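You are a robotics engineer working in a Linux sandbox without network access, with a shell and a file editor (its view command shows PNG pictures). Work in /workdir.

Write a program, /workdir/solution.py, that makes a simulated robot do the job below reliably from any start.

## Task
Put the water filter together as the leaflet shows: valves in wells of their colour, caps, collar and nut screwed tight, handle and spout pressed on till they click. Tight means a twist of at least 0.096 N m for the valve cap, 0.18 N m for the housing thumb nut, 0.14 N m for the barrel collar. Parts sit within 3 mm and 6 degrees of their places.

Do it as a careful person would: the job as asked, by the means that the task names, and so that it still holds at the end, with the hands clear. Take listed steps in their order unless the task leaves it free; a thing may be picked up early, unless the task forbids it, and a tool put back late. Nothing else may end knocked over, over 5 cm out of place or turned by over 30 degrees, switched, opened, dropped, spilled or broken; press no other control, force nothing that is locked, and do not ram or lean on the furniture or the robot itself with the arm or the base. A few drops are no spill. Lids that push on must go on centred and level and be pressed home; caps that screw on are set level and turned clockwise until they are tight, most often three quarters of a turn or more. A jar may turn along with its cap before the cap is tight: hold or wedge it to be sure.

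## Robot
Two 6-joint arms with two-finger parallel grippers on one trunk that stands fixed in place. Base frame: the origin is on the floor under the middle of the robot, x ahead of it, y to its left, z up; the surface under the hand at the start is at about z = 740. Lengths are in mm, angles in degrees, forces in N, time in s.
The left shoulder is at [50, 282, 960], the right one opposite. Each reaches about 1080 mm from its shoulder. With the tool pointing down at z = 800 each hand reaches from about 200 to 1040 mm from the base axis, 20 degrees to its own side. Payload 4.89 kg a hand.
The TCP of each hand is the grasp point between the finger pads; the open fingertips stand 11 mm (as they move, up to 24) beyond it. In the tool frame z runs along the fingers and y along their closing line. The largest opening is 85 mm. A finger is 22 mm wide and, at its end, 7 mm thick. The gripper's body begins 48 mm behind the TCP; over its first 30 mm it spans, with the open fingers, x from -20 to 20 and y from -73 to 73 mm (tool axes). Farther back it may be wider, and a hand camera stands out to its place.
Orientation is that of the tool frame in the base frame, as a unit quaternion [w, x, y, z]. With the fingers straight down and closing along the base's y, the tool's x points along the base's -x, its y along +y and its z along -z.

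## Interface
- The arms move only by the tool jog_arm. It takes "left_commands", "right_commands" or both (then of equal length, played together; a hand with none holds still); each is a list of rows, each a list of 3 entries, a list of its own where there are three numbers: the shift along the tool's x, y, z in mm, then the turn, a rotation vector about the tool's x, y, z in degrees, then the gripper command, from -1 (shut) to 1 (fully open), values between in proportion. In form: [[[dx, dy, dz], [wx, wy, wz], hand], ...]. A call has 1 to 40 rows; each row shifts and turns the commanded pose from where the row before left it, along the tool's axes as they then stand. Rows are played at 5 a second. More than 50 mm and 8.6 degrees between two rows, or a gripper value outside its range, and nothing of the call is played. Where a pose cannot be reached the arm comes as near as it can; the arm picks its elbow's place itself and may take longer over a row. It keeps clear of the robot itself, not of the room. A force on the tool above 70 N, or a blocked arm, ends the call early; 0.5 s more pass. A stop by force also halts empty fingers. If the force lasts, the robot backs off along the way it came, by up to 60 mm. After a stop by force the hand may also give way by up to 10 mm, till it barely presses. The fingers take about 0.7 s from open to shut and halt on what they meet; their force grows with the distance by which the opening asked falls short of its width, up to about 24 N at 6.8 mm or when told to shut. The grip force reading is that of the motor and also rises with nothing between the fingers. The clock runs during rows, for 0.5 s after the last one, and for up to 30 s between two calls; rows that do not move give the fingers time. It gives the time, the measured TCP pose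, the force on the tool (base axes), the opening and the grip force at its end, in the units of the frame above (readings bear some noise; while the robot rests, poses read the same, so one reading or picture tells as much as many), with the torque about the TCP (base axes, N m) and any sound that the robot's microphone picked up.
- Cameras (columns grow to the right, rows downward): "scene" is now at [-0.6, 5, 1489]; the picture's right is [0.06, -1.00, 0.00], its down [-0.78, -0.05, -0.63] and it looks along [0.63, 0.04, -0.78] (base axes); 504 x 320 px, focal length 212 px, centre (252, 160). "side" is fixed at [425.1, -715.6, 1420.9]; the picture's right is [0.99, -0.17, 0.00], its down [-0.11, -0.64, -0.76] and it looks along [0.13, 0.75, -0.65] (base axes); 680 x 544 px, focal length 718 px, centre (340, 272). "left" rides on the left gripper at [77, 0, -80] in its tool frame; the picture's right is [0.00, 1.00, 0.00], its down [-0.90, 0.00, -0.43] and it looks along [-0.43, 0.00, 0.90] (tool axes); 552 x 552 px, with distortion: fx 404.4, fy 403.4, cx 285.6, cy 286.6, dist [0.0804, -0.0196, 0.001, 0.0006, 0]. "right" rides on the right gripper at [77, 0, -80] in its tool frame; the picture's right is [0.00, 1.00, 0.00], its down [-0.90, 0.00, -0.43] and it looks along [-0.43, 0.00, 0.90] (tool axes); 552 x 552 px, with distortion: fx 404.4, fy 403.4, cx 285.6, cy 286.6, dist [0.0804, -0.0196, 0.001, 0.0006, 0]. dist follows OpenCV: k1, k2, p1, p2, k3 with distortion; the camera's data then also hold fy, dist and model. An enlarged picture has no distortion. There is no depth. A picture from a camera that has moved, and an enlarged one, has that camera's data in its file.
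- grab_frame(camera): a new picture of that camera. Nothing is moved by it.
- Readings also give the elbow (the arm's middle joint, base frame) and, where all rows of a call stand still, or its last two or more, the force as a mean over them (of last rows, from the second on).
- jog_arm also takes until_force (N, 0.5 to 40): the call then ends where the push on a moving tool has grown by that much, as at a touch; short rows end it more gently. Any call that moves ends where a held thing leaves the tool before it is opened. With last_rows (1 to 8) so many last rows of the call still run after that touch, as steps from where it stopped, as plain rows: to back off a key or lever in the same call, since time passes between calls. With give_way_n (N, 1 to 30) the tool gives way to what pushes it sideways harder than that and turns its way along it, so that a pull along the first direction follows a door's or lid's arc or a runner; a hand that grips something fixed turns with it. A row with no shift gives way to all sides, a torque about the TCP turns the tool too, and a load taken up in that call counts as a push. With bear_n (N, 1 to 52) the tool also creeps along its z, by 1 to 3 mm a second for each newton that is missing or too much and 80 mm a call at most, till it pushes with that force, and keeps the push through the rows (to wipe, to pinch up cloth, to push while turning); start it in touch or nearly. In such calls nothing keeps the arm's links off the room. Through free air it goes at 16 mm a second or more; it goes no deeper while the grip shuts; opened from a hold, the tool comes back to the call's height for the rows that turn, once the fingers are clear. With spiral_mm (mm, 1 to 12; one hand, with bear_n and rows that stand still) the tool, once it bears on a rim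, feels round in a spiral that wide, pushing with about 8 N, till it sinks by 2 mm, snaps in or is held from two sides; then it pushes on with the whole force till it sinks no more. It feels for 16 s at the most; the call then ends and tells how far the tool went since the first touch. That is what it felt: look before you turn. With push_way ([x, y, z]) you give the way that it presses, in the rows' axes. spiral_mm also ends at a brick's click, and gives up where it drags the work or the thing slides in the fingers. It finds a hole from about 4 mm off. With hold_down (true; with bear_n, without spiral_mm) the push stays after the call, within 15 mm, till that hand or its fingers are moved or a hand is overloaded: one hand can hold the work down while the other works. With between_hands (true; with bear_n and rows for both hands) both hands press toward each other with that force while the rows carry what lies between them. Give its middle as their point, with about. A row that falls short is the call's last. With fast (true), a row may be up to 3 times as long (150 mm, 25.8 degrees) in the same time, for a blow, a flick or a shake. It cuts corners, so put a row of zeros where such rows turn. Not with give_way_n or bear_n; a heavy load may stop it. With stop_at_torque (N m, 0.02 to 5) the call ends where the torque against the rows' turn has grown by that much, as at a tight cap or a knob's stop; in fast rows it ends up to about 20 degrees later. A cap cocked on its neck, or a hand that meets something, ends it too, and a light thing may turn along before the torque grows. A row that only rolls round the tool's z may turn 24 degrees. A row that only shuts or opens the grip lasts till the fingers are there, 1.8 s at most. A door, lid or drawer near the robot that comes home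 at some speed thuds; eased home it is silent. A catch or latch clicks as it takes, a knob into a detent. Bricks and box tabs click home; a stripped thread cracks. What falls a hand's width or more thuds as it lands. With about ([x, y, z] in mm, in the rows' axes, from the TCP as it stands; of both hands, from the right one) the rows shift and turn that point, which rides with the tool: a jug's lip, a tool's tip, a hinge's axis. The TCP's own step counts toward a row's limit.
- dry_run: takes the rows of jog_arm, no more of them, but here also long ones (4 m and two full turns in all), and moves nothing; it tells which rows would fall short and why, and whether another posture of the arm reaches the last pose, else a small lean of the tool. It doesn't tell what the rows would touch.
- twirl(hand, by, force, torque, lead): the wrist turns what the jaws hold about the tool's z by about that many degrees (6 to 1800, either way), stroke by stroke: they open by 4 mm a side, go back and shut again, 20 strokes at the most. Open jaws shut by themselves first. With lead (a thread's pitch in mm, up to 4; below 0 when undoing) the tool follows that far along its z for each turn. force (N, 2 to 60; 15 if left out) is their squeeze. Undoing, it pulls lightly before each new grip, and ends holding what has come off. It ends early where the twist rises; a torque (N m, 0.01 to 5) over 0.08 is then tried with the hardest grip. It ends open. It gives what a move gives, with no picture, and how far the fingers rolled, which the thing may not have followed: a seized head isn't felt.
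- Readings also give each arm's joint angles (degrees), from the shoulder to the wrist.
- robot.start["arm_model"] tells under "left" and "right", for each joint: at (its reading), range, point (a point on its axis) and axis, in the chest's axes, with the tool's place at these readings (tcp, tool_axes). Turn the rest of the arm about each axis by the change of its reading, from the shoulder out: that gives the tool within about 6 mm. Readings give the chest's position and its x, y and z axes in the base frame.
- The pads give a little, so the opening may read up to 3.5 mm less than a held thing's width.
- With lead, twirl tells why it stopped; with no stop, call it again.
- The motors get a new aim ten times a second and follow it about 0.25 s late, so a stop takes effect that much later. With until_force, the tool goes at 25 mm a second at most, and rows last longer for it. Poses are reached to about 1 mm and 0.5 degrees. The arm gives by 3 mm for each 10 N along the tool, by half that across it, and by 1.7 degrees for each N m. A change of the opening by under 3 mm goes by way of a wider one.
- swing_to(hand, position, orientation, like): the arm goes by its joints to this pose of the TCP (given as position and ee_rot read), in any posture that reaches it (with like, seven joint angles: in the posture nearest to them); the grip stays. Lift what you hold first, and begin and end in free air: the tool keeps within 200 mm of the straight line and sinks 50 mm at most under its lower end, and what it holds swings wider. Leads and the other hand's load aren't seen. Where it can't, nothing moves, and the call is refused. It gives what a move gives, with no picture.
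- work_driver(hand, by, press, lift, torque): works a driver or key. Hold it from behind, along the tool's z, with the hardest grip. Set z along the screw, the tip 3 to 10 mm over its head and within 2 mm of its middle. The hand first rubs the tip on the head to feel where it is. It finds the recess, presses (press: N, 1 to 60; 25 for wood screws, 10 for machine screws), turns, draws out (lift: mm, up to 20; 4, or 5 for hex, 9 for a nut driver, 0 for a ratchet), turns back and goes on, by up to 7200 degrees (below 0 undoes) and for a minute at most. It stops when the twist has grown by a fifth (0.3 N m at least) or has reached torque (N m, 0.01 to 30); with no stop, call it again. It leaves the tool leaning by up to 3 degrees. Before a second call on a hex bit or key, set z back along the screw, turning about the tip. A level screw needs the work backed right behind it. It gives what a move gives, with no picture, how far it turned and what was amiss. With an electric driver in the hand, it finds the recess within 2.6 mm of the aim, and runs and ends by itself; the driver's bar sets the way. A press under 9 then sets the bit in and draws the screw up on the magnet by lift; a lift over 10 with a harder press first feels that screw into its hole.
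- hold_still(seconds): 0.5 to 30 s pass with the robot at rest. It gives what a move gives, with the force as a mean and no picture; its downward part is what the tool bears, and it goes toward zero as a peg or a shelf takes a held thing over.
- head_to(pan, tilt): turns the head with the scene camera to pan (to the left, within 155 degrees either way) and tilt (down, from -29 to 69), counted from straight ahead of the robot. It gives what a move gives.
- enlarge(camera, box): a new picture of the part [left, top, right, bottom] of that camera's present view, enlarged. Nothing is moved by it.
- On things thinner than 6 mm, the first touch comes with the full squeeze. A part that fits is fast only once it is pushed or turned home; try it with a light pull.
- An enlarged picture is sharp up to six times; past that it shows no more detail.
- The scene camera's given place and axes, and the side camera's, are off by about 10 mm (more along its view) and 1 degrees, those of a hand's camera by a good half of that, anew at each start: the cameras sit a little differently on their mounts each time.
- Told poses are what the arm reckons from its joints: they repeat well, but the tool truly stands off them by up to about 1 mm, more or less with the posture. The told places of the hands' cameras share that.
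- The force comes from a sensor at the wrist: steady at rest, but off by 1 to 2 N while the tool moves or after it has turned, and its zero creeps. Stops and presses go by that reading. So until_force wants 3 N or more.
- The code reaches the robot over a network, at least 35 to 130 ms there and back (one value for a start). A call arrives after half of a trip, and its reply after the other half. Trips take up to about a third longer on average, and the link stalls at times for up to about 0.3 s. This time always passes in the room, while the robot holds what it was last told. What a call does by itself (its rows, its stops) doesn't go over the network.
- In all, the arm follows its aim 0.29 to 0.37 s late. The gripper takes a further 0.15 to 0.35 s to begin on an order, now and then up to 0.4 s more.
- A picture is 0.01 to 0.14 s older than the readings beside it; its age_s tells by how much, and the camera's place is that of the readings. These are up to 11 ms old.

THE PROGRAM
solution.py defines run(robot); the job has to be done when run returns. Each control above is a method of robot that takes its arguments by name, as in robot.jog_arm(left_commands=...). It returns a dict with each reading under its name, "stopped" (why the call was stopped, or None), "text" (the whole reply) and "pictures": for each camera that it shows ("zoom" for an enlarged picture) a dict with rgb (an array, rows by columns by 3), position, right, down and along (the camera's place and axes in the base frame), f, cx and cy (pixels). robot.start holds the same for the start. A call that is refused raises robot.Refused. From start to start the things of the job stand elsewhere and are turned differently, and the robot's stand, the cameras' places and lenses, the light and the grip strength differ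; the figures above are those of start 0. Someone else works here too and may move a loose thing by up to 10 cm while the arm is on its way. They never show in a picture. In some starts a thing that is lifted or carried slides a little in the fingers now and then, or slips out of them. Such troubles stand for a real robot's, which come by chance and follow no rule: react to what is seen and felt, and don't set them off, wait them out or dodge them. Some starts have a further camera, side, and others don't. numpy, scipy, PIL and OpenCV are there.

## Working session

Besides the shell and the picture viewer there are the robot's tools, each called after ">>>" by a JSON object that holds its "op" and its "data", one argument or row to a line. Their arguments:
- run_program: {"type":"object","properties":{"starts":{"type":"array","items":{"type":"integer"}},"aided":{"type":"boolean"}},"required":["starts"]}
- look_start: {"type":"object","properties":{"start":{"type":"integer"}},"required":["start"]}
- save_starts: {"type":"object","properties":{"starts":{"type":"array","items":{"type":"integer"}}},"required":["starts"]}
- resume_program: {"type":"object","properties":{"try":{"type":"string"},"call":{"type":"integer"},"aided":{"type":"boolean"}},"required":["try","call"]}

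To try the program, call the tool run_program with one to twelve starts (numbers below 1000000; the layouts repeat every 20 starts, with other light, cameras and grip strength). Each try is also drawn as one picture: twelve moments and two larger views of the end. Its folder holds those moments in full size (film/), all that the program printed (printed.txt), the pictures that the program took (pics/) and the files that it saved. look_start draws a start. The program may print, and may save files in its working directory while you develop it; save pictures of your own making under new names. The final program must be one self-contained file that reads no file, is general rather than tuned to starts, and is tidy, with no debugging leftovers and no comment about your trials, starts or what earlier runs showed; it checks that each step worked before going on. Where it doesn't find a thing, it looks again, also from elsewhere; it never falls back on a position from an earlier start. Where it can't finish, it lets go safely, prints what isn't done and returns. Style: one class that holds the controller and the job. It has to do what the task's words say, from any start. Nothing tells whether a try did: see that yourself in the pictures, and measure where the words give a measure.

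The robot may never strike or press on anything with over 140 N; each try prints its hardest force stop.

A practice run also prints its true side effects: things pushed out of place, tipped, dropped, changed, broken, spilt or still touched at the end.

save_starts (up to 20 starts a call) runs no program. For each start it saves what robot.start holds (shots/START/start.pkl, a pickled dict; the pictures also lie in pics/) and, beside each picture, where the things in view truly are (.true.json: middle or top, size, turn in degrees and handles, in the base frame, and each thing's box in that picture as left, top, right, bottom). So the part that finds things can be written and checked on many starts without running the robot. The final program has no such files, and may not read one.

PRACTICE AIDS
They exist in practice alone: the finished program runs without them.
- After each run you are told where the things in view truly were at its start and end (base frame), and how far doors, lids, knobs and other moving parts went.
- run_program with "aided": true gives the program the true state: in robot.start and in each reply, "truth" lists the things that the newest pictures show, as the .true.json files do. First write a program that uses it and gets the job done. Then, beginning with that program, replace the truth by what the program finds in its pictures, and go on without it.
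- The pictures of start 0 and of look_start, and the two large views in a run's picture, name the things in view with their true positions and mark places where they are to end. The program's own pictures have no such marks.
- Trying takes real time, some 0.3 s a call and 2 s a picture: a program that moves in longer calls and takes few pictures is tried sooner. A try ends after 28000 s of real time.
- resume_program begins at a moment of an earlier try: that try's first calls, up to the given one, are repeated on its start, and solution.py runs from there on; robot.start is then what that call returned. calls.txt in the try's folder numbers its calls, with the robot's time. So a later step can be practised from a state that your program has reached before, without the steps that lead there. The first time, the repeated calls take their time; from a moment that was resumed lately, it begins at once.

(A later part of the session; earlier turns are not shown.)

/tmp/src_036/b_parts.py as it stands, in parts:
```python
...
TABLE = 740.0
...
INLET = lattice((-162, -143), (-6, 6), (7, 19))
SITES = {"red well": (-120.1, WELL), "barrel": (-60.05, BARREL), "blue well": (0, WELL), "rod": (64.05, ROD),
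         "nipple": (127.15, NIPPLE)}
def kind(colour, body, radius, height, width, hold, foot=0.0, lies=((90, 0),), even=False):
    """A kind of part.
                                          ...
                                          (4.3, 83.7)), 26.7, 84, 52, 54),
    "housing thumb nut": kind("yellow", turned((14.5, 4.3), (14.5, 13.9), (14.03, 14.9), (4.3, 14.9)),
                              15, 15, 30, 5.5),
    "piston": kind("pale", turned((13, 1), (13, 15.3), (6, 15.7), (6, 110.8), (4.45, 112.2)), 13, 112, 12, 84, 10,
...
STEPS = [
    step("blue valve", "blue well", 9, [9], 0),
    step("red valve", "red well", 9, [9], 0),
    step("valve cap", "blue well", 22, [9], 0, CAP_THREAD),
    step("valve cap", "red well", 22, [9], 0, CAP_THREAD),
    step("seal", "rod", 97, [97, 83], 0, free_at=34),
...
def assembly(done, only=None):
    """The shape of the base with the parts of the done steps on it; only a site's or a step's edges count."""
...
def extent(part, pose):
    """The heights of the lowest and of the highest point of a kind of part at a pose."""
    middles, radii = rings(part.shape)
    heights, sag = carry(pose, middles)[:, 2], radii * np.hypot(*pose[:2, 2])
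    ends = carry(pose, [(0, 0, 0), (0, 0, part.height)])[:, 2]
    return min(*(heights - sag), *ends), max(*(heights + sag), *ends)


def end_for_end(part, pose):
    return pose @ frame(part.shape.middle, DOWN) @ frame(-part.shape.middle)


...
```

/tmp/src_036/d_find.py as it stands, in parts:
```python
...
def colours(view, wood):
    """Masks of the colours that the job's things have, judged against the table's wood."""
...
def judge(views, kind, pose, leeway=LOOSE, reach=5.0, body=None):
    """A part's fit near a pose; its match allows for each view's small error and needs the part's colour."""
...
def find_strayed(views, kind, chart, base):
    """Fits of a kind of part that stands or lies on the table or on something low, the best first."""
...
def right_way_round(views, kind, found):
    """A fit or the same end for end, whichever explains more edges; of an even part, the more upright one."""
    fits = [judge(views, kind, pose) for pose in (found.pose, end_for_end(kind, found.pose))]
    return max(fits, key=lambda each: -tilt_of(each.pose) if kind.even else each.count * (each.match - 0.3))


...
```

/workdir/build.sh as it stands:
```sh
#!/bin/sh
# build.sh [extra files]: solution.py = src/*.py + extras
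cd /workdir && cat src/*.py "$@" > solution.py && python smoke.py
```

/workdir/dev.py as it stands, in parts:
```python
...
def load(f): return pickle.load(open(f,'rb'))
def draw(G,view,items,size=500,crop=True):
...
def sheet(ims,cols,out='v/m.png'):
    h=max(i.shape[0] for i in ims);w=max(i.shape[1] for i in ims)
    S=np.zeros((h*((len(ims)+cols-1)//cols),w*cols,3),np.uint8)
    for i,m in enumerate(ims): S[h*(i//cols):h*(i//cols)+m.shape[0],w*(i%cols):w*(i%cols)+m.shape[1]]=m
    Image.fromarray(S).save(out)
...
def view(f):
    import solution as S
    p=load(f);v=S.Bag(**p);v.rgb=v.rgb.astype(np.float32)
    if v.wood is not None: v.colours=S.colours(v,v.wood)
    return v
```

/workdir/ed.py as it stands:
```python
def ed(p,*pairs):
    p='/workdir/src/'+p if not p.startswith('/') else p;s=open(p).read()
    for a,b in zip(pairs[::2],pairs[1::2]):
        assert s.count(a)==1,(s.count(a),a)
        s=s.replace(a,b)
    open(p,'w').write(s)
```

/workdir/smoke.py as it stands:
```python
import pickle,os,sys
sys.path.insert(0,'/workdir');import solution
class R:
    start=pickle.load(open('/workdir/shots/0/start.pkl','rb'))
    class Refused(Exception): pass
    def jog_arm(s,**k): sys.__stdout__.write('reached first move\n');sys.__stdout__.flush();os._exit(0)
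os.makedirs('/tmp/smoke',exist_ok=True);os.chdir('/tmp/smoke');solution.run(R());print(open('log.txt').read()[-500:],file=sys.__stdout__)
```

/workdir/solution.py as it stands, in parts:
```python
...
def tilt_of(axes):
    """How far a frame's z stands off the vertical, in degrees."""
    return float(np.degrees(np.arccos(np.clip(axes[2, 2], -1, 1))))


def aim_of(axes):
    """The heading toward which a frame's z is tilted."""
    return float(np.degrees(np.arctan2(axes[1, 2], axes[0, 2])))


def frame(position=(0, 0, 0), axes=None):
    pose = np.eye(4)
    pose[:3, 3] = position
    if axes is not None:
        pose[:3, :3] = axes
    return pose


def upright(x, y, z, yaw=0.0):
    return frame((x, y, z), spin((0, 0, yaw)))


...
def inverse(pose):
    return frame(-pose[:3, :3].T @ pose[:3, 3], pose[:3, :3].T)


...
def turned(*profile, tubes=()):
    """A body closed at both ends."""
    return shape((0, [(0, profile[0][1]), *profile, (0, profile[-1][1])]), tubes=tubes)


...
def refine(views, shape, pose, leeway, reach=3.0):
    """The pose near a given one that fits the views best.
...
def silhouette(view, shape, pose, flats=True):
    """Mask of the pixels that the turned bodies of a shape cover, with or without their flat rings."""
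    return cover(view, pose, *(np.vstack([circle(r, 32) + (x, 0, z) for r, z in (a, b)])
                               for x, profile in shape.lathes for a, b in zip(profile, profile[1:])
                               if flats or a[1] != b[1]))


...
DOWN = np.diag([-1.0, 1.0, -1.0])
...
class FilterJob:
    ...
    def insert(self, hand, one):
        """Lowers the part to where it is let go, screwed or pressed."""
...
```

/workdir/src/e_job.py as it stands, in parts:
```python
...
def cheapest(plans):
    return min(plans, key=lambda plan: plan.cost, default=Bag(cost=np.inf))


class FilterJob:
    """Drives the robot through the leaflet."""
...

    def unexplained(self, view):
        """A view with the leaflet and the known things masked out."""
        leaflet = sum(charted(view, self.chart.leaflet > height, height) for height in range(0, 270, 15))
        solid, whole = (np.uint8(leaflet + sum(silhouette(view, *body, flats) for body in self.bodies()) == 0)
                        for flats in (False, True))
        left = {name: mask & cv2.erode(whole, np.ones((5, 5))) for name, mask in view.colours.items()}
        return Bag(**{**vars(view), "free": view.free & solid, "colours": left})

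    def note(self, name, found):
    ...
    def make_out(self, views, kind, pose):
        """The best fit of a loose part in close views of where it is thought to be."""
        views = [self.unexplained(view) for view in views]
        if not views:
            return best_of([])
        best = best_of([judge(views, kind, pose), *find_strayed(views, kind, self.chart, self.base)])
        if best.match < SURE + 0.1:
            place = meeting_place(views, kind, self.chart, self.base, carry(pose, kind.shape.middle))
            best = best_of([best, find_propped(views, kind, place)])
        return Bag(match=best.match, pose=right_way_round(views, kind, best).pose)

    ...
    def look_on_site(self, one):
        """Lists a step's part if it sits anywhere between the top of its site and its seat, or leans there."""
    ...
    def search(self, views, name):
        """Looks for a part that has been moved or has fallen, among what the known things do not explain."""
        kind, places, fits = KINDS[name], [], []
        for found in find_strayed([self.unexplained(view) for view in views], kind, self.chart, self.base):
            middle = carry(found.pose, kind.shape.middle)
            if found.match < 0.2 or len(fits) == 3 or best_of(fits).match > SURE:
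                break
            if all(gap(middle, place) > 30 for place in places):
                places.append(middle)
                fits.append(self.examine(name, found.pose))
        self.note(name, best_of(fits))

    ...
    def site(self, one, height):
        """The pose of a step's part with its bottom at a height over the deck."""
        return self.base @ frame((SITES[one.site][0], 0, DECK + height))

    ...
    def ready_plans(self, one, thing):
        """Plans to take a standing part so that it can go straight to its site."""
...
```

```bash
cd /workdir && for s in 304 311 314; do echo "### $s"; sed -n '/===== housing thumb/,$p' runs/038_start$s/log.txt | grep -E "pic .* (surround|pick|offer)|MISHAP" | head -24 | tr -s ' \n' ' ' | cut -c1-700; echo; done; sed -n '/===== housing thumb/,$p' runs/038_start314/log.txt | grep -B1 'MISHAP the right' | grep '^#' | cut -c1-150
```

```text
### 304
 pic 94 pick pic 95 pick MISHAP the housing thumb nut slipped out of the fingers pic 104 surround pic 105 surround pic 106 surround pic 107 surround pic 108 surround pic 109 surround pic 110 surround pic 111 surround pic 112 pick pic 113 pick pic 114 offer MISHAP the fingers lost the housing thumb nut while turning it pic 123 surround pic 124 surround pic 125 surround pic 126 surround MISHAP no housing thumb nut was found within reach pic 135 surround pic 136 surround pic 137 surround pic 138 surround 

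### 311
 pic 68 pick pic 69 pick MISHAP the housing thumb nut slipped out of the fingers pic 78 surround pic 79 surround pic 80 surround pic 81 surround MISHAP no housing thumb nut was found within reach pic 90 surround pic 91 surround pic 92 surround pic 93 surround pic 94 surround pic 95 surround pic 96 surround pic 97 surround MISHAP no housing thumb nut was found within reach pic 106 surround pic 107 surround pic 108 surround pic 109 surround MISHAP no housing thumb nut was found within reach pic 118 surround pic 119 surround 

### 314
 pic 112 pick pic 113 pick MISHAP the housing thumb nut slipped out of the fingers pic 122 surround pic 123 surround pic 124 surround pic 125 surround pic 126 surround pic 127 surround pic 128 surround pic 129 surround pic 130 pick pic 131 pick MISHAP the right hand did not get to its place (stopped in row 9 (right hand): the force on the tool changed by as much as was asked; the commanded pose now lies on the row's line, as far along as the tool got) pic 140 surround pic 141 surround pic 142 surround pic 143 surround pic 144 surround pic 145 surround pic 146 surround pic 147 surround pic 148 pick pic 149 pick 

#541 1114.9 r move<pick<pick 9 [490.3 -71.4 806.2]  F [-0.5, 1.6, 0.0] T [-0.02, -0.02, 0.0] w 45.2 0.0 j6 81.0 stopped in row 9 (right hand): the for
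#582 1206.9 r move<pick<pick 9 [490.1 -72.1 809.8]  F [-0.6, 3.3, -0.6] T [0.13, -0.06, 0.06] w 45.2 0.3 j6 -95.0 stopped in row 8 (right hand): the f
#623 1301.5 r move<pick<pick 10 [500.1 -77.7 801.7]  F [1.6, 2.4, -0.6] T [-0.07, 0.02, 0.04] w 46.0 1.2 j6 -118.4 stopped in row 10 (right hand): the
#664 1392.7 r move<pick<pick 10 [475.9 -79.1 809.1]  F [-2.6, -0.8, 0.4] T [0.02, -0.03, -0.05] w 37.6 0.1 j6 -16.9 stopped in row 9 (right hand): the
#705 1490.2 r move<pick<pick 9 [496.8 -77.4 813.4]  F [-0.7, 2.7, 0.2] T [0.07, -0.01, 0.07] w 45.6 0.8 j6 69.6 stopped in row 7 (right hand): the for
#746 1592.8 r move<pick<pick 10 [472.9 -79.6 804.1]  F [-2.3, -0.2, -1.8] T [-0.01, 0.11, -0.04] w 36.9 0.0 j6 167.9 stopped in row 9 (right hand): th
```

```bash
cd /workdir && cat > /tmp/a.py <<'E'
import sys,glob;sys.path.insert(0,'/workdir')
import dev,solution as S,numpy as np
from solution import *
G=vars(S);ims=[]
for s,ns in ((304,(108,113,123,124)),(311,(78,79,80,81)),(314,(126,127,129,131))):
  for n in ns:
    v=dev.view(glob.glob(f'runs/038_start{s}/{n:03}_*.pkl')[0])
    ims.append(dev.draw(G,v,[],350,False))
dev.sheet(ims,4)
E
python /tmp/a.py
```

```text
(no output)
```

View /workdir/v/m.png

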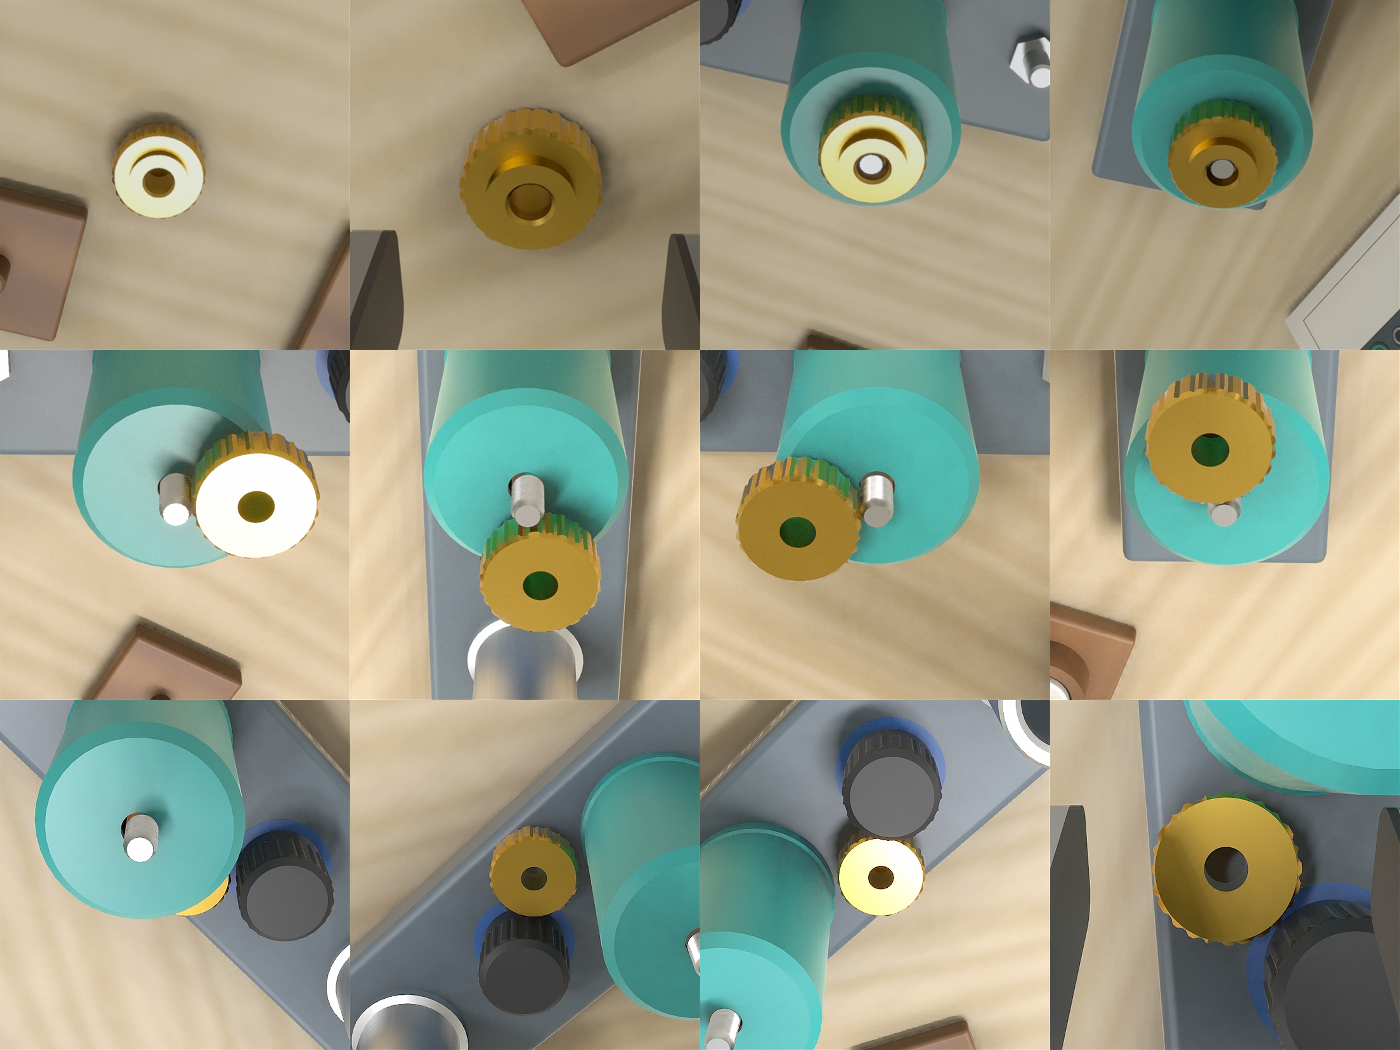

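```bash
cd /workdir && ./build.sh && cp -r src /tmp/src_038 && cat > /tmp/e.py <<'E'
import sys,glob;sys.path.insert(0,'/workdir')
import dev,solution as S,numpy as np
from solution import *
G=vars(S)
vs=[dev.view(glob.glob(f'runs/038_start304/{n:03}_*.pkl')[0]) for n in (108,109,110,111,113)]
p=frame((420.4,56.7,755),DOWN);R=[]
for r in np.arange(7,9.1,.25):
  for h in (4.3,4.8,5.2):
   for z0 in (0,0.4):
    body=turned((h,z0),(r,z0),(r,4.3),(14.5, 4.3), (14.5, 13.9), (14.03, 14.9), (4.3, 14.9))
    f=refine(vs,body,p,(2,2,1,0,0,0));m=np.mean([refine([v],body,f.pose,(1,1,0,0,0,0),1).match for v in vs]);R.append((m,r,h,z0,f.pose,body))
R.sort(key=lambda r:-r[0])
for r in R[:6]: print(r[:4],r[4][:3,3])
dev.sheet([dev.draw(G,v,[(R[0][5],inverse(v.pose)@R[0][4])],400) for v in vs[2:]],3)
E
python /tmp/e.py
```

```text
reached first move
(np.float64(0.48492191513574623), np.float64(9.0), 4.3, 0.4) [420.51  56.62 754.29]
(np.float64(0.4722276217002486), np.float64(9.0), 4.3, 0) [420.5   56.63 754.08]
(np.float64(0.4404357794074748), np.float64(9.0), 4.8, 0.4) [420.5   56.66 754.2 ]
(np.float64(0.4381429044848663), np.float64(9.0), 4.8, 0) [420.53  56.61 754.18]
(np.float64(0.4256488029836426), np.float64(8.75), 4.3, 0) [420.5   56.59 753.71]
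(np.float64(0.4195061219635047), np.float64(9.0), 5.2, 0) [420.52  56.6  754.21]
```

View /workdir/v/m.png

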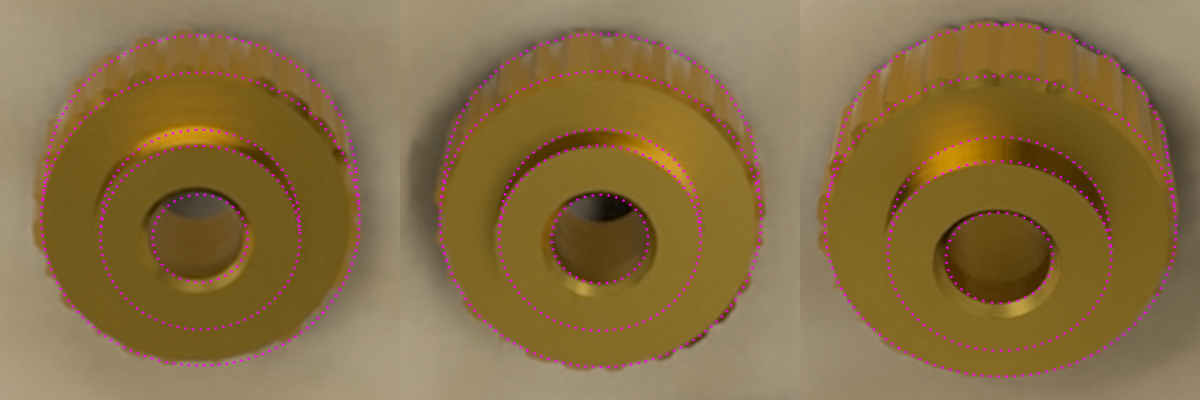

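```bash
cd /workdir && sed -i 's/for r in np.arange(7,9.1,.25):/for r in (8.8,9,9.2):/; s/for z0 in (0,0.4):/for z0,z1 in ((0,4.3),(0,4.9),(-.5,4.3),(0,5.3)):/; s/(r,4.3),(14.5, 4.3)/(r,z1),(14.5, z1)/; s/R.append((m,r,h,z0,/R.append((m,r,h,(z0,z1),/' /tmp/e.py && python /tmp/e.py; sed -n 1,30p z_nut.py | cut -c1-220; ls runs/038_start314/state* runs/038_start311/state* runs/038_start304/state*
```

```text
(np.float64(0.4722276217002486), 9, 4.3, (0, 4.3)) [420.5   56.63 754.08]
(np.float64(0.45692354877547103), 9.2, 5.2, (0, 5.3)) [420.5   56.64 754.81]
(np.float64(0.45455952443395403), 9.2, 5.2, (0, 4.9)) [420.5   56.63 754.72]
(np.float64(0.4531210843849425), 9.2, 4.3, (0, 4.3)) [420.43  56.61 754.11]
(np.float64(0.4518093267252123), 9.2, 5.2, (-0.5, 4.3)) [420.5   56.6  754.17]
(np.float64(0.4484843885396371), 9, 4.3, (-0.5, 4.3)) [420.5   56.6  753.67]

def P(*a,**k): print(*a,file=open('p.txt','a'),**k)
def run(robot):
    robot.start['pictures']={x:robot.grab_frame(camera=x)['pictures'][x] for x in ARMS};s=FilterJob(robot)
    s.h=h=min(ARMS,key=lambda h:s.pose(h)[2,3]);p=s.pose(h)
    one=STEPS[9]
    def yaw():
        t={x['name']:x for x in robot.grab_frame(camera=h)['truth']};b=t['filter base']
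        return np.array([t[one.name]['yaw']-b['yaw'],t['filter housing']['yaw']-b['yaw'],b['yaw']])
    s.base=upright(p[0,3],p[1,3],TABLE,-90)@frame((-SITES[one.site][0],0,0));s.opening[h]=41
    y0=yaw()
    Y=lambda:wrap(y0-yaw())
    left=2160;start,span=160,320
    while left>50:
        s.regrip(h,one,start,left)
        s.twist(h,one,[advancing(2.5),*rolling(min(span,left-40),1.25),STILL,advancing(-2.5)],.6);left-=start-wrist_turn(h,s.pose(h))
    t0=s.now['time_s'];peak=0;t=0
    for k in range(16):
        s.regrip(h,one,start-7*(k%4),0);a=60;ts=[]
        while a>0:
            turn=min(a,1 if t>max(.18,.75*peak) else 4);t=s.twist(h,one,rolling(turn),1.);a-=turn;ts.append(round(100*t));peak=max(peak,t)
        P(k,round(s.now['time_s']-t0),Y(),max(ts),*(ts if k%4==1 else []),s.sounds)
runs/038_start304/state148.pkl
runs/038_start304/state213.pkl
runs/038_start304/state249.pkl
runs/038_start304/state275.pkl
runs/038_start304/state291.pkl
runs/038_start304/state335.pkl
runs/038_start304/state385.pkl
runs/038_start304/state39.pkl
runs/038_start304/state407.pkl
runs/038_start304/state424.pkl
runs/038_start304/state468.pkl
runs/038_start304/state516.pkl
runs/038_start304/state54.pkl
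runs/038_start304/state542.pkl
runs/038_start304/state568.pkl
runs/038_start304/state594.pkl
runs/038_start304/state620.pkl
runs/038_start304/state73.pkl
runs/038_start311/state111.pkl
runs/038_start311/state172.pkl
runs/038_start311/state241.pkl
runs/038_start311/state258.pkl
runs/038_start311/state278.pkl
runs/038_start311/state294.pkl
runs/038_start311/state312.pkl
runs/038_start311/state333.pkl
runs/038_start311/state370.pkl
runs/038_start311/state39.pkl
runs/038_start311/state404.pkl
runs/038_start311/state430.pkl
runs/038_start311/state464.pkl
runs/038_start311/state490.pkl
runs/038_start311/state524.pkl
runs/038_start311/state55.pkl
runs/038_start311/state75.pkl
runs/038_start314/state148.pkl
runs/038_start314/state226.pkl
runs/038_start314/state319.pkl
runs/038_start314/state364.pkl
runs/038_start314/state386.pkl
runs/038_start314/state39.pkl
runs/038_start314/state420.pkl
runs/038_start314/state439.pkl
runs/038_start314/state458.pkl
runs/038_start314/state474.pkl
runs/038_start314/state492.pkl
runs/038_start314/state536.pkl
runs/038_start314/state55.pkl
runs/038_start314/state577.pkl
runs/038_start314/state618.pkl
runs/038_start314/state659.pkl
runs/038_start314/state700.pkl
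runs/038_start314/state741.pkl
runs/038_start314/state746.pkl
runs/038_start314/state99.pkl
```

```bash
cd /workdir && python - <<'E'
from ed import ed
ed('b_parts.py',
'''kind("yellow", turned((14.5, 4.3), (14.5, 13.9), (14.03, 14.9), (4.3, 14.9)),
                              15, 15, 30, 5.5),''',
'''kind("yellow", turned((5.2, 0), (9.1, 0), (9.1, 4.3), (14.5, 4.3), (14.5, 13.9), (14.03, 14.9),
                                               (4.3, 14.9)), 15, 15, 30, 5.5),''')
ed('d_find.py',
'''    fits = [judge(views, kind, pose) for pose in (found.pose, end_for_end(kind, found.pose))]
''','''    fits = [judge(views, kind, pose) for pose in (found.pose, end_for_end(kind, found.pose))]
    fits = [each for each in fits if extent(kind, each.pose)[0] > TABLE - 3] or fits
''')
ed('e_job.py',
'''    def unexplained(self, view):
        """A view with the leaflet and the known things masked out."""
''','''    def atop(self, view, kind):
        """Mask of where a part's colour shows on the filter although the filter has none of it there."""
        alike = [assembly([], "red well")] * 0
        mask = view.colours[kind.colour] & silhouette(view, assembly(self.done), self.base)
        for one in self.done:
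            if one.kind.colour == kind.colour:
                mask &= 1 - silhouette(view, one.kind.shape, self.site(one, one.seat))
        return cv2.morphologyEx(mask, cv2.MORPH_OPEN, np.ones((7, 7))) * (kind.colour not in BASE_COLOURS)

    def unexplained(self, view, kind):
        """A view for seeking a kind of part, with the leaflet and the known things masked out."""
'''.replace('        alike = [assembly([], "red well")] * 0\n',''),
'''        left = {name: mask & cv2.erode(whole, np.ones((5, 5))) for name, mask in view.colours.items()}
        return Bag(**{**vars(view), "free": view.free & solid, "colours": left})
''','''        atop = self.atop(view, kind)
        free = view.free & (solid | cv2.dilate(atop, np.ones((15, 15))))
        left = view.colours[kind.colour] & cv2.erode(whole, np.ones((5, 5))) | atop
        return Bag(**{**vars(view), "free": free, "colours": {kind.colour: left}})
''',
'views = [self.unexplained(view) for view in views]','views = [self.unexplained(view, kind) for view in views]',
'find_strayed([self.unexplained(view) for view in views]','find_strayed([self.unexplained(view, kind) for view in views]')
ed('b_parts.py','''SITES = {''','''BASE_COLOURS = "red", "blue", "black", "pale"
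SITES = {''')
E
awk 'length>120' src/*.py; ./build.sh
cat > /tmp/f.py <<'E'
import sys,glob,time,re;sys.path.insert(0,'/workdir')
import dev,solution as S,numpy as np
from solution import *
G=vars(S)
def ptxt(p): return f"{p[:3,3].round(1)} tilt {tilt_of(p):.0f} aim {aim_of(p):.0f}"
def job(run,state,first):
    st=dev.load(f'runs/{run}/state{state}.pkl');s=FilterJob.__new__(FilterJob);vars(s).update(st);s.tried=[]
    vs=[dev.view(glob.glob(f'runs/{run}/{n:03}_*.pkl')[0]) for n in range(first,first+4)]
    s.done=STEPS[:vs[0].done];s.things=[Bag(**t) for t in vs[0].things];s.base=vs[0].base;s.surround=lambda p:vs
    return s,vs
if __name__=='__main__':
  one=STEPS[9]
  for run,state,first in (('038_start311',370,78),('038_start311',404,90),('038_start304',516,123),('038_start314',536,122)):
    s,vs=job(run,state,first);n=len(s.things);t=time.time();s.look_on_site(one);print(run,[ptxt(t.pose) for t in s.things[n:]],round(time.time()-t))
    r=s.make_out(vs,one.kind,s.site(one,90));print('  ',r.match,ptxt(r.pose))
    if len(s.things)>n:
        p=cheapest(s.ready_plans(one,s.things[-1]));print('  ready',p.cost)
  for run,state,first,pose in (('038_start304',468,108,frame((420.3,54.8,754.7),DOWN)),('038_start304',468,108,upright(420.3,54.8,740)),('038_start314',536,126,frame((487.5,-67.9,783.2),DOWN))):
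    s,vs=job(run,state,first);r=s.make_out(vs,one.kind,pose);print(run,r.match,ptxt(r.pose))
E
python /tmp/f.py
```

```text
reached first move
038_start311 ['[677.7 109.  849.9] tilt 0 aim 58'] 14
   0.6117282086728875 [677.8 109.  849.9] tilt 1 aim 75
  ready 7.097152921945767
038_start311 ['[677.9 109.4 850.2] tilt 0 aim 83'] 16
   0.6096459333306723 [677.9 109.4 850.1] tilt 0 aim 149
  ready 7.097217033733763
038_start304 [] 13
   0.4963580943025865 [598.1  23.3 846. ] tilt 0 aim 91
038_start314 ['[488.4 -68.2 766. ] tilt 0 aim 86'] 2
   0.1577256314167539 [488.6 -68.1 766.2] tilt 1 aim -145
  ready 139.54389223804668
038_start304 0.555786125120973 [420.5  56.7 754.1] tilt 180 aim -110
038_start304 0.5564791360449584 [420.5  56.7 754.1] tilt 180 aim -111
038_start314 0.7308137641118949 [488.4 -67.7 765.9] tilt 0 aim 82
```

```bash
cd /workdir && grep -H -E "RESULT.*(FAILED|False)" runs/01[3-8]_*/log.txt | cut -c1-120; python - <<'E'
import glob,re
rows=[]
for f in sorted(glob.glob('runs/0*/log.txt')):
    if int(f[5:8])<16: continue
    L=open(f).read().split('\n')
    for i,l in enumerate(L):
        m=re.match(r'plan (\w+) (.*?) \[.* tilt (\d+).* cost ([\d.]+) .*lean (\d+)',l)
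        if m and float(m[4])>22:
            res='ok'
            for k in L[i+1:]:
                if k.startswith('MISHAP'): res=k[7:60];break
                if k.startswith(('plan','=====','DROP')) or 'set_aside' in k and 'sink' in k: break
            rows.append((float(m[4]),f[5:-8],m[2],m[3],m[5],res))
for r in sorted(rows): print(*r)
E
```

```text
runs/017_start0/log.txt:RESULT pump handle FAILED
runs/017_start1/log.txt:RESULT blue valve FAILED
runs/017_start3/log.txt:RESULT pump handle FAILED
runs/017_start5/log.txt:RESULT pump handle FAILED
runs/017_start7/log.txt:RESULT spout FAILED
runs/017_start7/log.txt:RESULT pump handle FAILED
runs/018_start11/log.txt:RESULT seal N False
runs/018_start11/log.txt:RESULT spout N False
runs/018_start11/log.txt:RESULT piston C False
runs/018_start11/log.txt:RESULT red valve N False
runs/018_start11/log.txt:RESULT blue valve C False
runs/018_start12/log.txt:RESULT spout N False
runs/018_start12/log.txt:RESULT valve cap M False
runs/018_start12/log.txt:RESULT blue valve C False
runs/018_start12/log.txt:RESULT seal C False
runs/018_start13/log.txt:RESULT valve cap M False
runs/018_start13/log.txt:RESULT spout N False
runs/018_start14/log.txt:RESULT valve cap C False
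runs/018_start14/log.txt:RESULT blue valve N False
runs/018_start14/log.txt:RESULT seal C False
runs/018_start14/log.txt:RESULT spout C False
runs/018_start14/log.txt:RESULT piston N False
runs/018_start15/log.txt:RESULT housing thumb nut N False
runs/018_start15/log.txt:RESULT valve cap M False
runs/018_start16/log.txt:RESULT seal M False
runs/018_start16/log.txt:RESULT spout N False
runs/018_start16/log.txt:RESULT valve cap M False
runs/018_start16/log.txt:RESULT blue valve C False
22.1 017_start6 blue valve 90 50 ok
23.4 038_start316 ceramic element 74 24 ok
24.0 038_start319 seal 65 28 ok
24.1 018_start14 red valve 90 0 ok
24.7 038_start316 piston 94 4 ok
24.8 038_start305 carbon core 90 0 ok
24.8 038_start307 valve cap 180 40 ok
25.1 018_start12 pump handle 180 40 ok
25.1 038_start301 valve cap 180 40 ok
25.2 038_start305 valve cap 180 40 ok
25.3 018_start13 blue valve 90 0 ok
25.4 017_start2 spout 91 1 ok
25.5 018_start12 spout 103 53 the spout is no longer where it was
25.6 017_start7 pump handle 180 40 the fingers did not get hold of the pump handle
25.9 017_start2 valve cap 90 10 ok
26.5 018_start13 pump handle 180 40 ok
26.8 017_start3 pump handle 180 40 the pump handle is no longer where it was
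27.0 017_start3 pump handle 180 40 the fingers did not get hold of the pump handle
27.0 017_start3 pump handle 180 40 the fingers did not get hold of the pump handle
27.4 017_start1 barrel collar 180 40 ok
27.5 017_start1 carbon core 90 10 ok
27.6 017_start7 pump handle 180 40 the fingers did not get hold of the pump handle
28.2 038_start303 piston 95 15 ok
28.9 038_start304 ceramic element 89 10 ok
29.3 038_start302 ceramic element 87 30 the fingers did not get hold of the ceramic element
29.8 017_start0 pump handle 180 50 the fingers did not get hold of the pump handle
29.8 017_start7 piston 85 50 the piston is no longer where it was
30.1 017_start7 pump handle 180 50 the fingers did not get hold of the pump handle
30.2 017_start0 pump handle 180 40 the pump handle is no longer where it was
30.3 017_start0 pump handle 180 50 the fingers did not get hold of the pump handle
30.5 017_start7 spout 91 10 the spout slipped out of the fingers
30.8 018_start16 spout 104 14 the spout is no longer where it was
34.0 038_start319 spout 0 0 ok
36.4 017_start7 spout 87 10 the spout slipped out of the fingers
38.4 018_start16 red valve 86 20 ok
38.6 017_start6 housing thumb nut 0 5 ok
41.6 017_start3 blue valve 90 10 ok
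45.9 038_start314 red valve 90 10 ok
49.4 017_start7 spout 85 40 the spout slipped out of the fingers
49.7 038_start314 housing thumb nut 0 30 the right hand did not get to its place (stopped in r
50.5 038_start314 housing thumb nut 0 30 the right hand did not get to its place (stopped in r
51.0 038_start314 housing thumb nut 0 20 the right hand did not get to its place (stopped in r
51.8 018_start15 housing thumb nut 0 5 the right hand did not get to its place (stopped in r
52.6 038_start314 housing thumb nut 0 10 the right hand did not get to its place (stopped in r
53.4 038_start314 housing thumb nut 0 30 the right hand did not get to its place (stopped in r
53.6 018_start15 housing thumb nut 0 5 the housing thumb nut is no longer where it was
62.2 038_start314 housing thumb nut 0 20 the right hand did not get to its place (stopped in r
83.5 018_start16 spout 102 51 the right hand did not get to its place (stopped in r
92.9 038_start303 red valve 90 10 ok
136.8 018_start16 spout 103 46 the right hand did not get to its place (stopped in r
```

```bash
cd /workdir && sed -n '/===== ceramic/,$p' runs/038_start302/log.txt | grep -E "MISHAP|DROP|plan |examine|TRUTH|on site|hold |Error|RESULT|fit |pick|let_go" | head -32 | cut -c1-190; echo; sed -n '/===== pump handle/,$p' runs/038_start300/log.txt | grep -E "MISHAP|DROP|plan |examine|TRUTH|on site|hold |Error|RESULT|fit " | head -14 | cut -c1-200
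```

```text
plan right ceramic element [ 507.4 -169.4  740. ] tilt 0 aim 88 head 0 cost 6.4 open 58 lean 0 w 42
#251 474.0 r move<travel<pick 6 [ 507.1 -169.2  955.1]  F [-0.3, -0.4, 0.7] T [0.06, -0.05, -0.01] w 84.7 0.1 j6 4.3 
  pic 42 pick
#253 475.9 r move<pick<pick 5 [ 508.  -168.9  857.2]  F [-0.4, -0.8, 0.4] T [0.12, -0.09, -0.01] w 58.1 0.1 j6 4.2 
  pic 43 pick
#255 479.4 r move<pick<pick 13 [ 507.6 -170.3  804.8]  F [-0.3, 0.3, 0.2] T [-0.03, -0.03, 0.01] w 58.1 0.0 j6 3.7 
#256 481.3 r grip<pick<pick 1 [ 507.6 -170.3  804.9]  F [-0.2, 0.4, 0.6] T [-0.06, 0.0, 0.0] w 40.7 40.8 j6 3.6 
DROP row 9 of 13
MISHAP the ceramic element slipped out of the fingers
TRUTH sweep {(297.0, -890.0, 21.0, -153.0, 90)}
on site? no
TRUTH [([297.0, -890.0, 21.0], -153.0, 90)]
MISHAP no ceramic element was found within reach
TRUTH sweep {(297.0, -890.0, 21.0, -153.0, 90)}
on site? no
TRUTH [([297.0, -890.0, 21.0], -153.0, 90)]
MISHAP no ceramic element was found within reach
TRUTH sweep {(297.0, -890.0, 21.0, -153.0, 90)}
on site? no
TRUTH [([297.0, -890.0, 21.0], -153.0, 90)]
MISHAP no ceramic element was found within reach
TRUTH sweep {(297.0, -890.0, 21.0, -153.0, 90)}
on site? no
TRUTH [([297.0, -890.0, 21.0], -153.0, 90)]
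examine ceramic element [778.6 -40.4 789.2] tilt 92 aim -84 head 99
examined False [ 807.8 -103.7  755.2] tilt 83 aim 96 head 96 m 0.27
TRUTH [([297.0, -890.0, 21.0], -153.0, 90)]
MISHAP no ceramic element was found within reach
TRUTH sweep {(297.0, -890.0, 21.0, -153.0, 90)}
on site? no
TRUTH [([297.0, -890.0, 21.0], -153.0, 90)]
MISHAP no ceramic element was found within reach

plan left pump handle [425.9  93.1 740. ] tilt 0 aim 16 head 0 cost 6.9 open 58 lean 0 w 42
DROP row 11 of 16
MISHAP the pump handle slipped out of the fingers
TRUTH sweep {(738.0, 500.0, 16.0, -78.0, 180)}
on site? no
TRUTH [([738.0, 500.0, 16.0], -78.0, 180)]
MISHAP no pump handle was found within reach
TRUTH sweep {(738.0, 500.0, 16.0, -78.0, 180)}
on site? no
TRUTH [([738.0, 500.0, 16.0], -78.0, 180)]
MISHAP no pump handle was found within reach
TRUTH sweep {(738.0, 500.0, 16.0, -78.0, 180)}
on site? no
TRUTH [([738.0, 500.0, 16.0], -78.0, 180)]
```

```bash
cd /workdir && sed -n '/===== ceramic/,$p' runs/038_start302/log.txt | grep -v 'sweep\|park' | tail -32 | cut -c1-170; ls runs/038_start302/state*
```

```text
stock [('seal', array([ 420., -117.,  758.]), 0), ('filter housing', array([ 380., -346.,  740.]), 0), ('housing thumb nut', array([ 426., -205.,  740.]), 0), ('piston', 
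MISHAP no ceramic element was found within reach
--- survey
#415 903.6 r move<travel<surround 14 [621.7 -30.4 974.7]  F [-2.0, -0.7, 2.4] T [0.12, -0.3, 0.02] w 85.1 0.1 j6 137.8 
  pic 116 surround
#417 906.1 r move<travel<surround 8 [555.4 -55.3 974.6]  F [-0.5, 0.9, 0.4] T [-0.15, -0.06, -0.02] w 85.1 0.1 j6 48.7 
  pic 117 surround
#419 908.6 r move<travel<surround 8 [ 580.4 -121.9  974.9]  F [0.6, 1.2, -1.8] T [-0.18, 0.11, 0.0] w 85.1 0.0 j6 -48.7 
  pic 118 surround
#421 911.0 r move<travel<surround 8 [646.5 -96.6 975.1]  F [1.4, 1.5, -3.0] T [-0.24, 0.26, 0.01] w 85.1 0.1 j6 -138.3 
  pic 119 surround
on site? no
TRUTH [([297.0, -890.0, 21.0], -153.0, 90)]
examine ceramic element [774.6 317.1 758.5] tilt 90 aim -86 head 90
#424 945.6 l move<travel<surround 14 [743.1 316.8 976.6]  F [1.4, -0.2, 1.2] T [-0.03, 0.22, -0.04] w 85.1 0.1 j6 -48.0 
  pic 120 surround
#426 948.1 l move<travel<surround 8 [740.8 246.9 975.3]  F [6.0, 0.5, 4.7] T [-0.15, 0.89, -0.05] w 85.1 0.1 j6 47.9 
  pic 121 surround
examined True [778.3 318.2 750.8] tilt 87 aim -87 head -87 m 0.44
TRUTH [([297.0, -890.0, 21.0], -153.0, 90)]
stock [('seal', array([ 420., -117.,  758.]), 0), ('filter housing', array([ 380., -346.,  740.]), 0), ('housing thumb nut', array([ 426., -205.,  740.]), 0), ('piston', 
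plan left ceramic element [778.3 318.2 750.8] tilt 87 aim -87 head -87 cost 29.3 open 85 lean 30 w 70
#428 969.0 l move<travel<pick 6 [762.6 286.6 955. ]  F [3.9, -0.6, 2.3] T [0.0, 0.64, 0.0] w 85.1 0.1 j6 4.3 
  pic 122 pick
#430 971.1 l move<pick<pick 6 [762.3 285.3 819.5]  F [3.9, -0.9, 3.1] T [0.03, 0.71, 0.01] w 85.1 0.0 j6 4.3 
  pic 123 pick
#432 974.2 l move<pick<pick 11 [762.1 283.8 776.8]  F [-0.2, -0.1, 0.1] T [0.01, -0.02, 0.02] w 85.1 0.0 j6 4.5 
#433 976.7 l grip<pick<pick 1 [761.7 284.1 776.6]  F [-0.5, 0.0, 0.0] T [-0.01, -0.06, 0.0] w 0.0 33.8 j6 4.0 
MISHAP the fingers did not get hold of the ceramic element
RESULT ceramic element FAILED
#434 978.0 l grip<let_go<back_out 1 [761.7 284.1 776.5]  F [-0.4, -0.1, 0.1] T [0.0, -0.04, 0.01] w 14.1 0.0 j6 4.0 
#435 980.7 l move<let_go<back_out 10 [739.3 284.2 965. ]  F [-0.1, 0.2, -0.9] T [-0.02, -0.08, -0.02] w 14.1 0.0 j6 4.0 
runs/038_start302/state138.pkl
runs/038_start302/state210.pkl
runs/038_start302/state231.pkl
runs/038_start302/state250.pkl
runs/038_start302/state284.pkl
runs/038_start302/state310.pkl
runs/038_start302/state336.pkl
runs/038_start302/state370.pkl
runs/038_start302/state39.pkl
runs/038_start302/state396.pkl
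runs/038_start302/state427.pkl
runs/038_start302/state433.pkl
runs/038_start302/state55.pkl
runs/038_start302/state74.pkl
```

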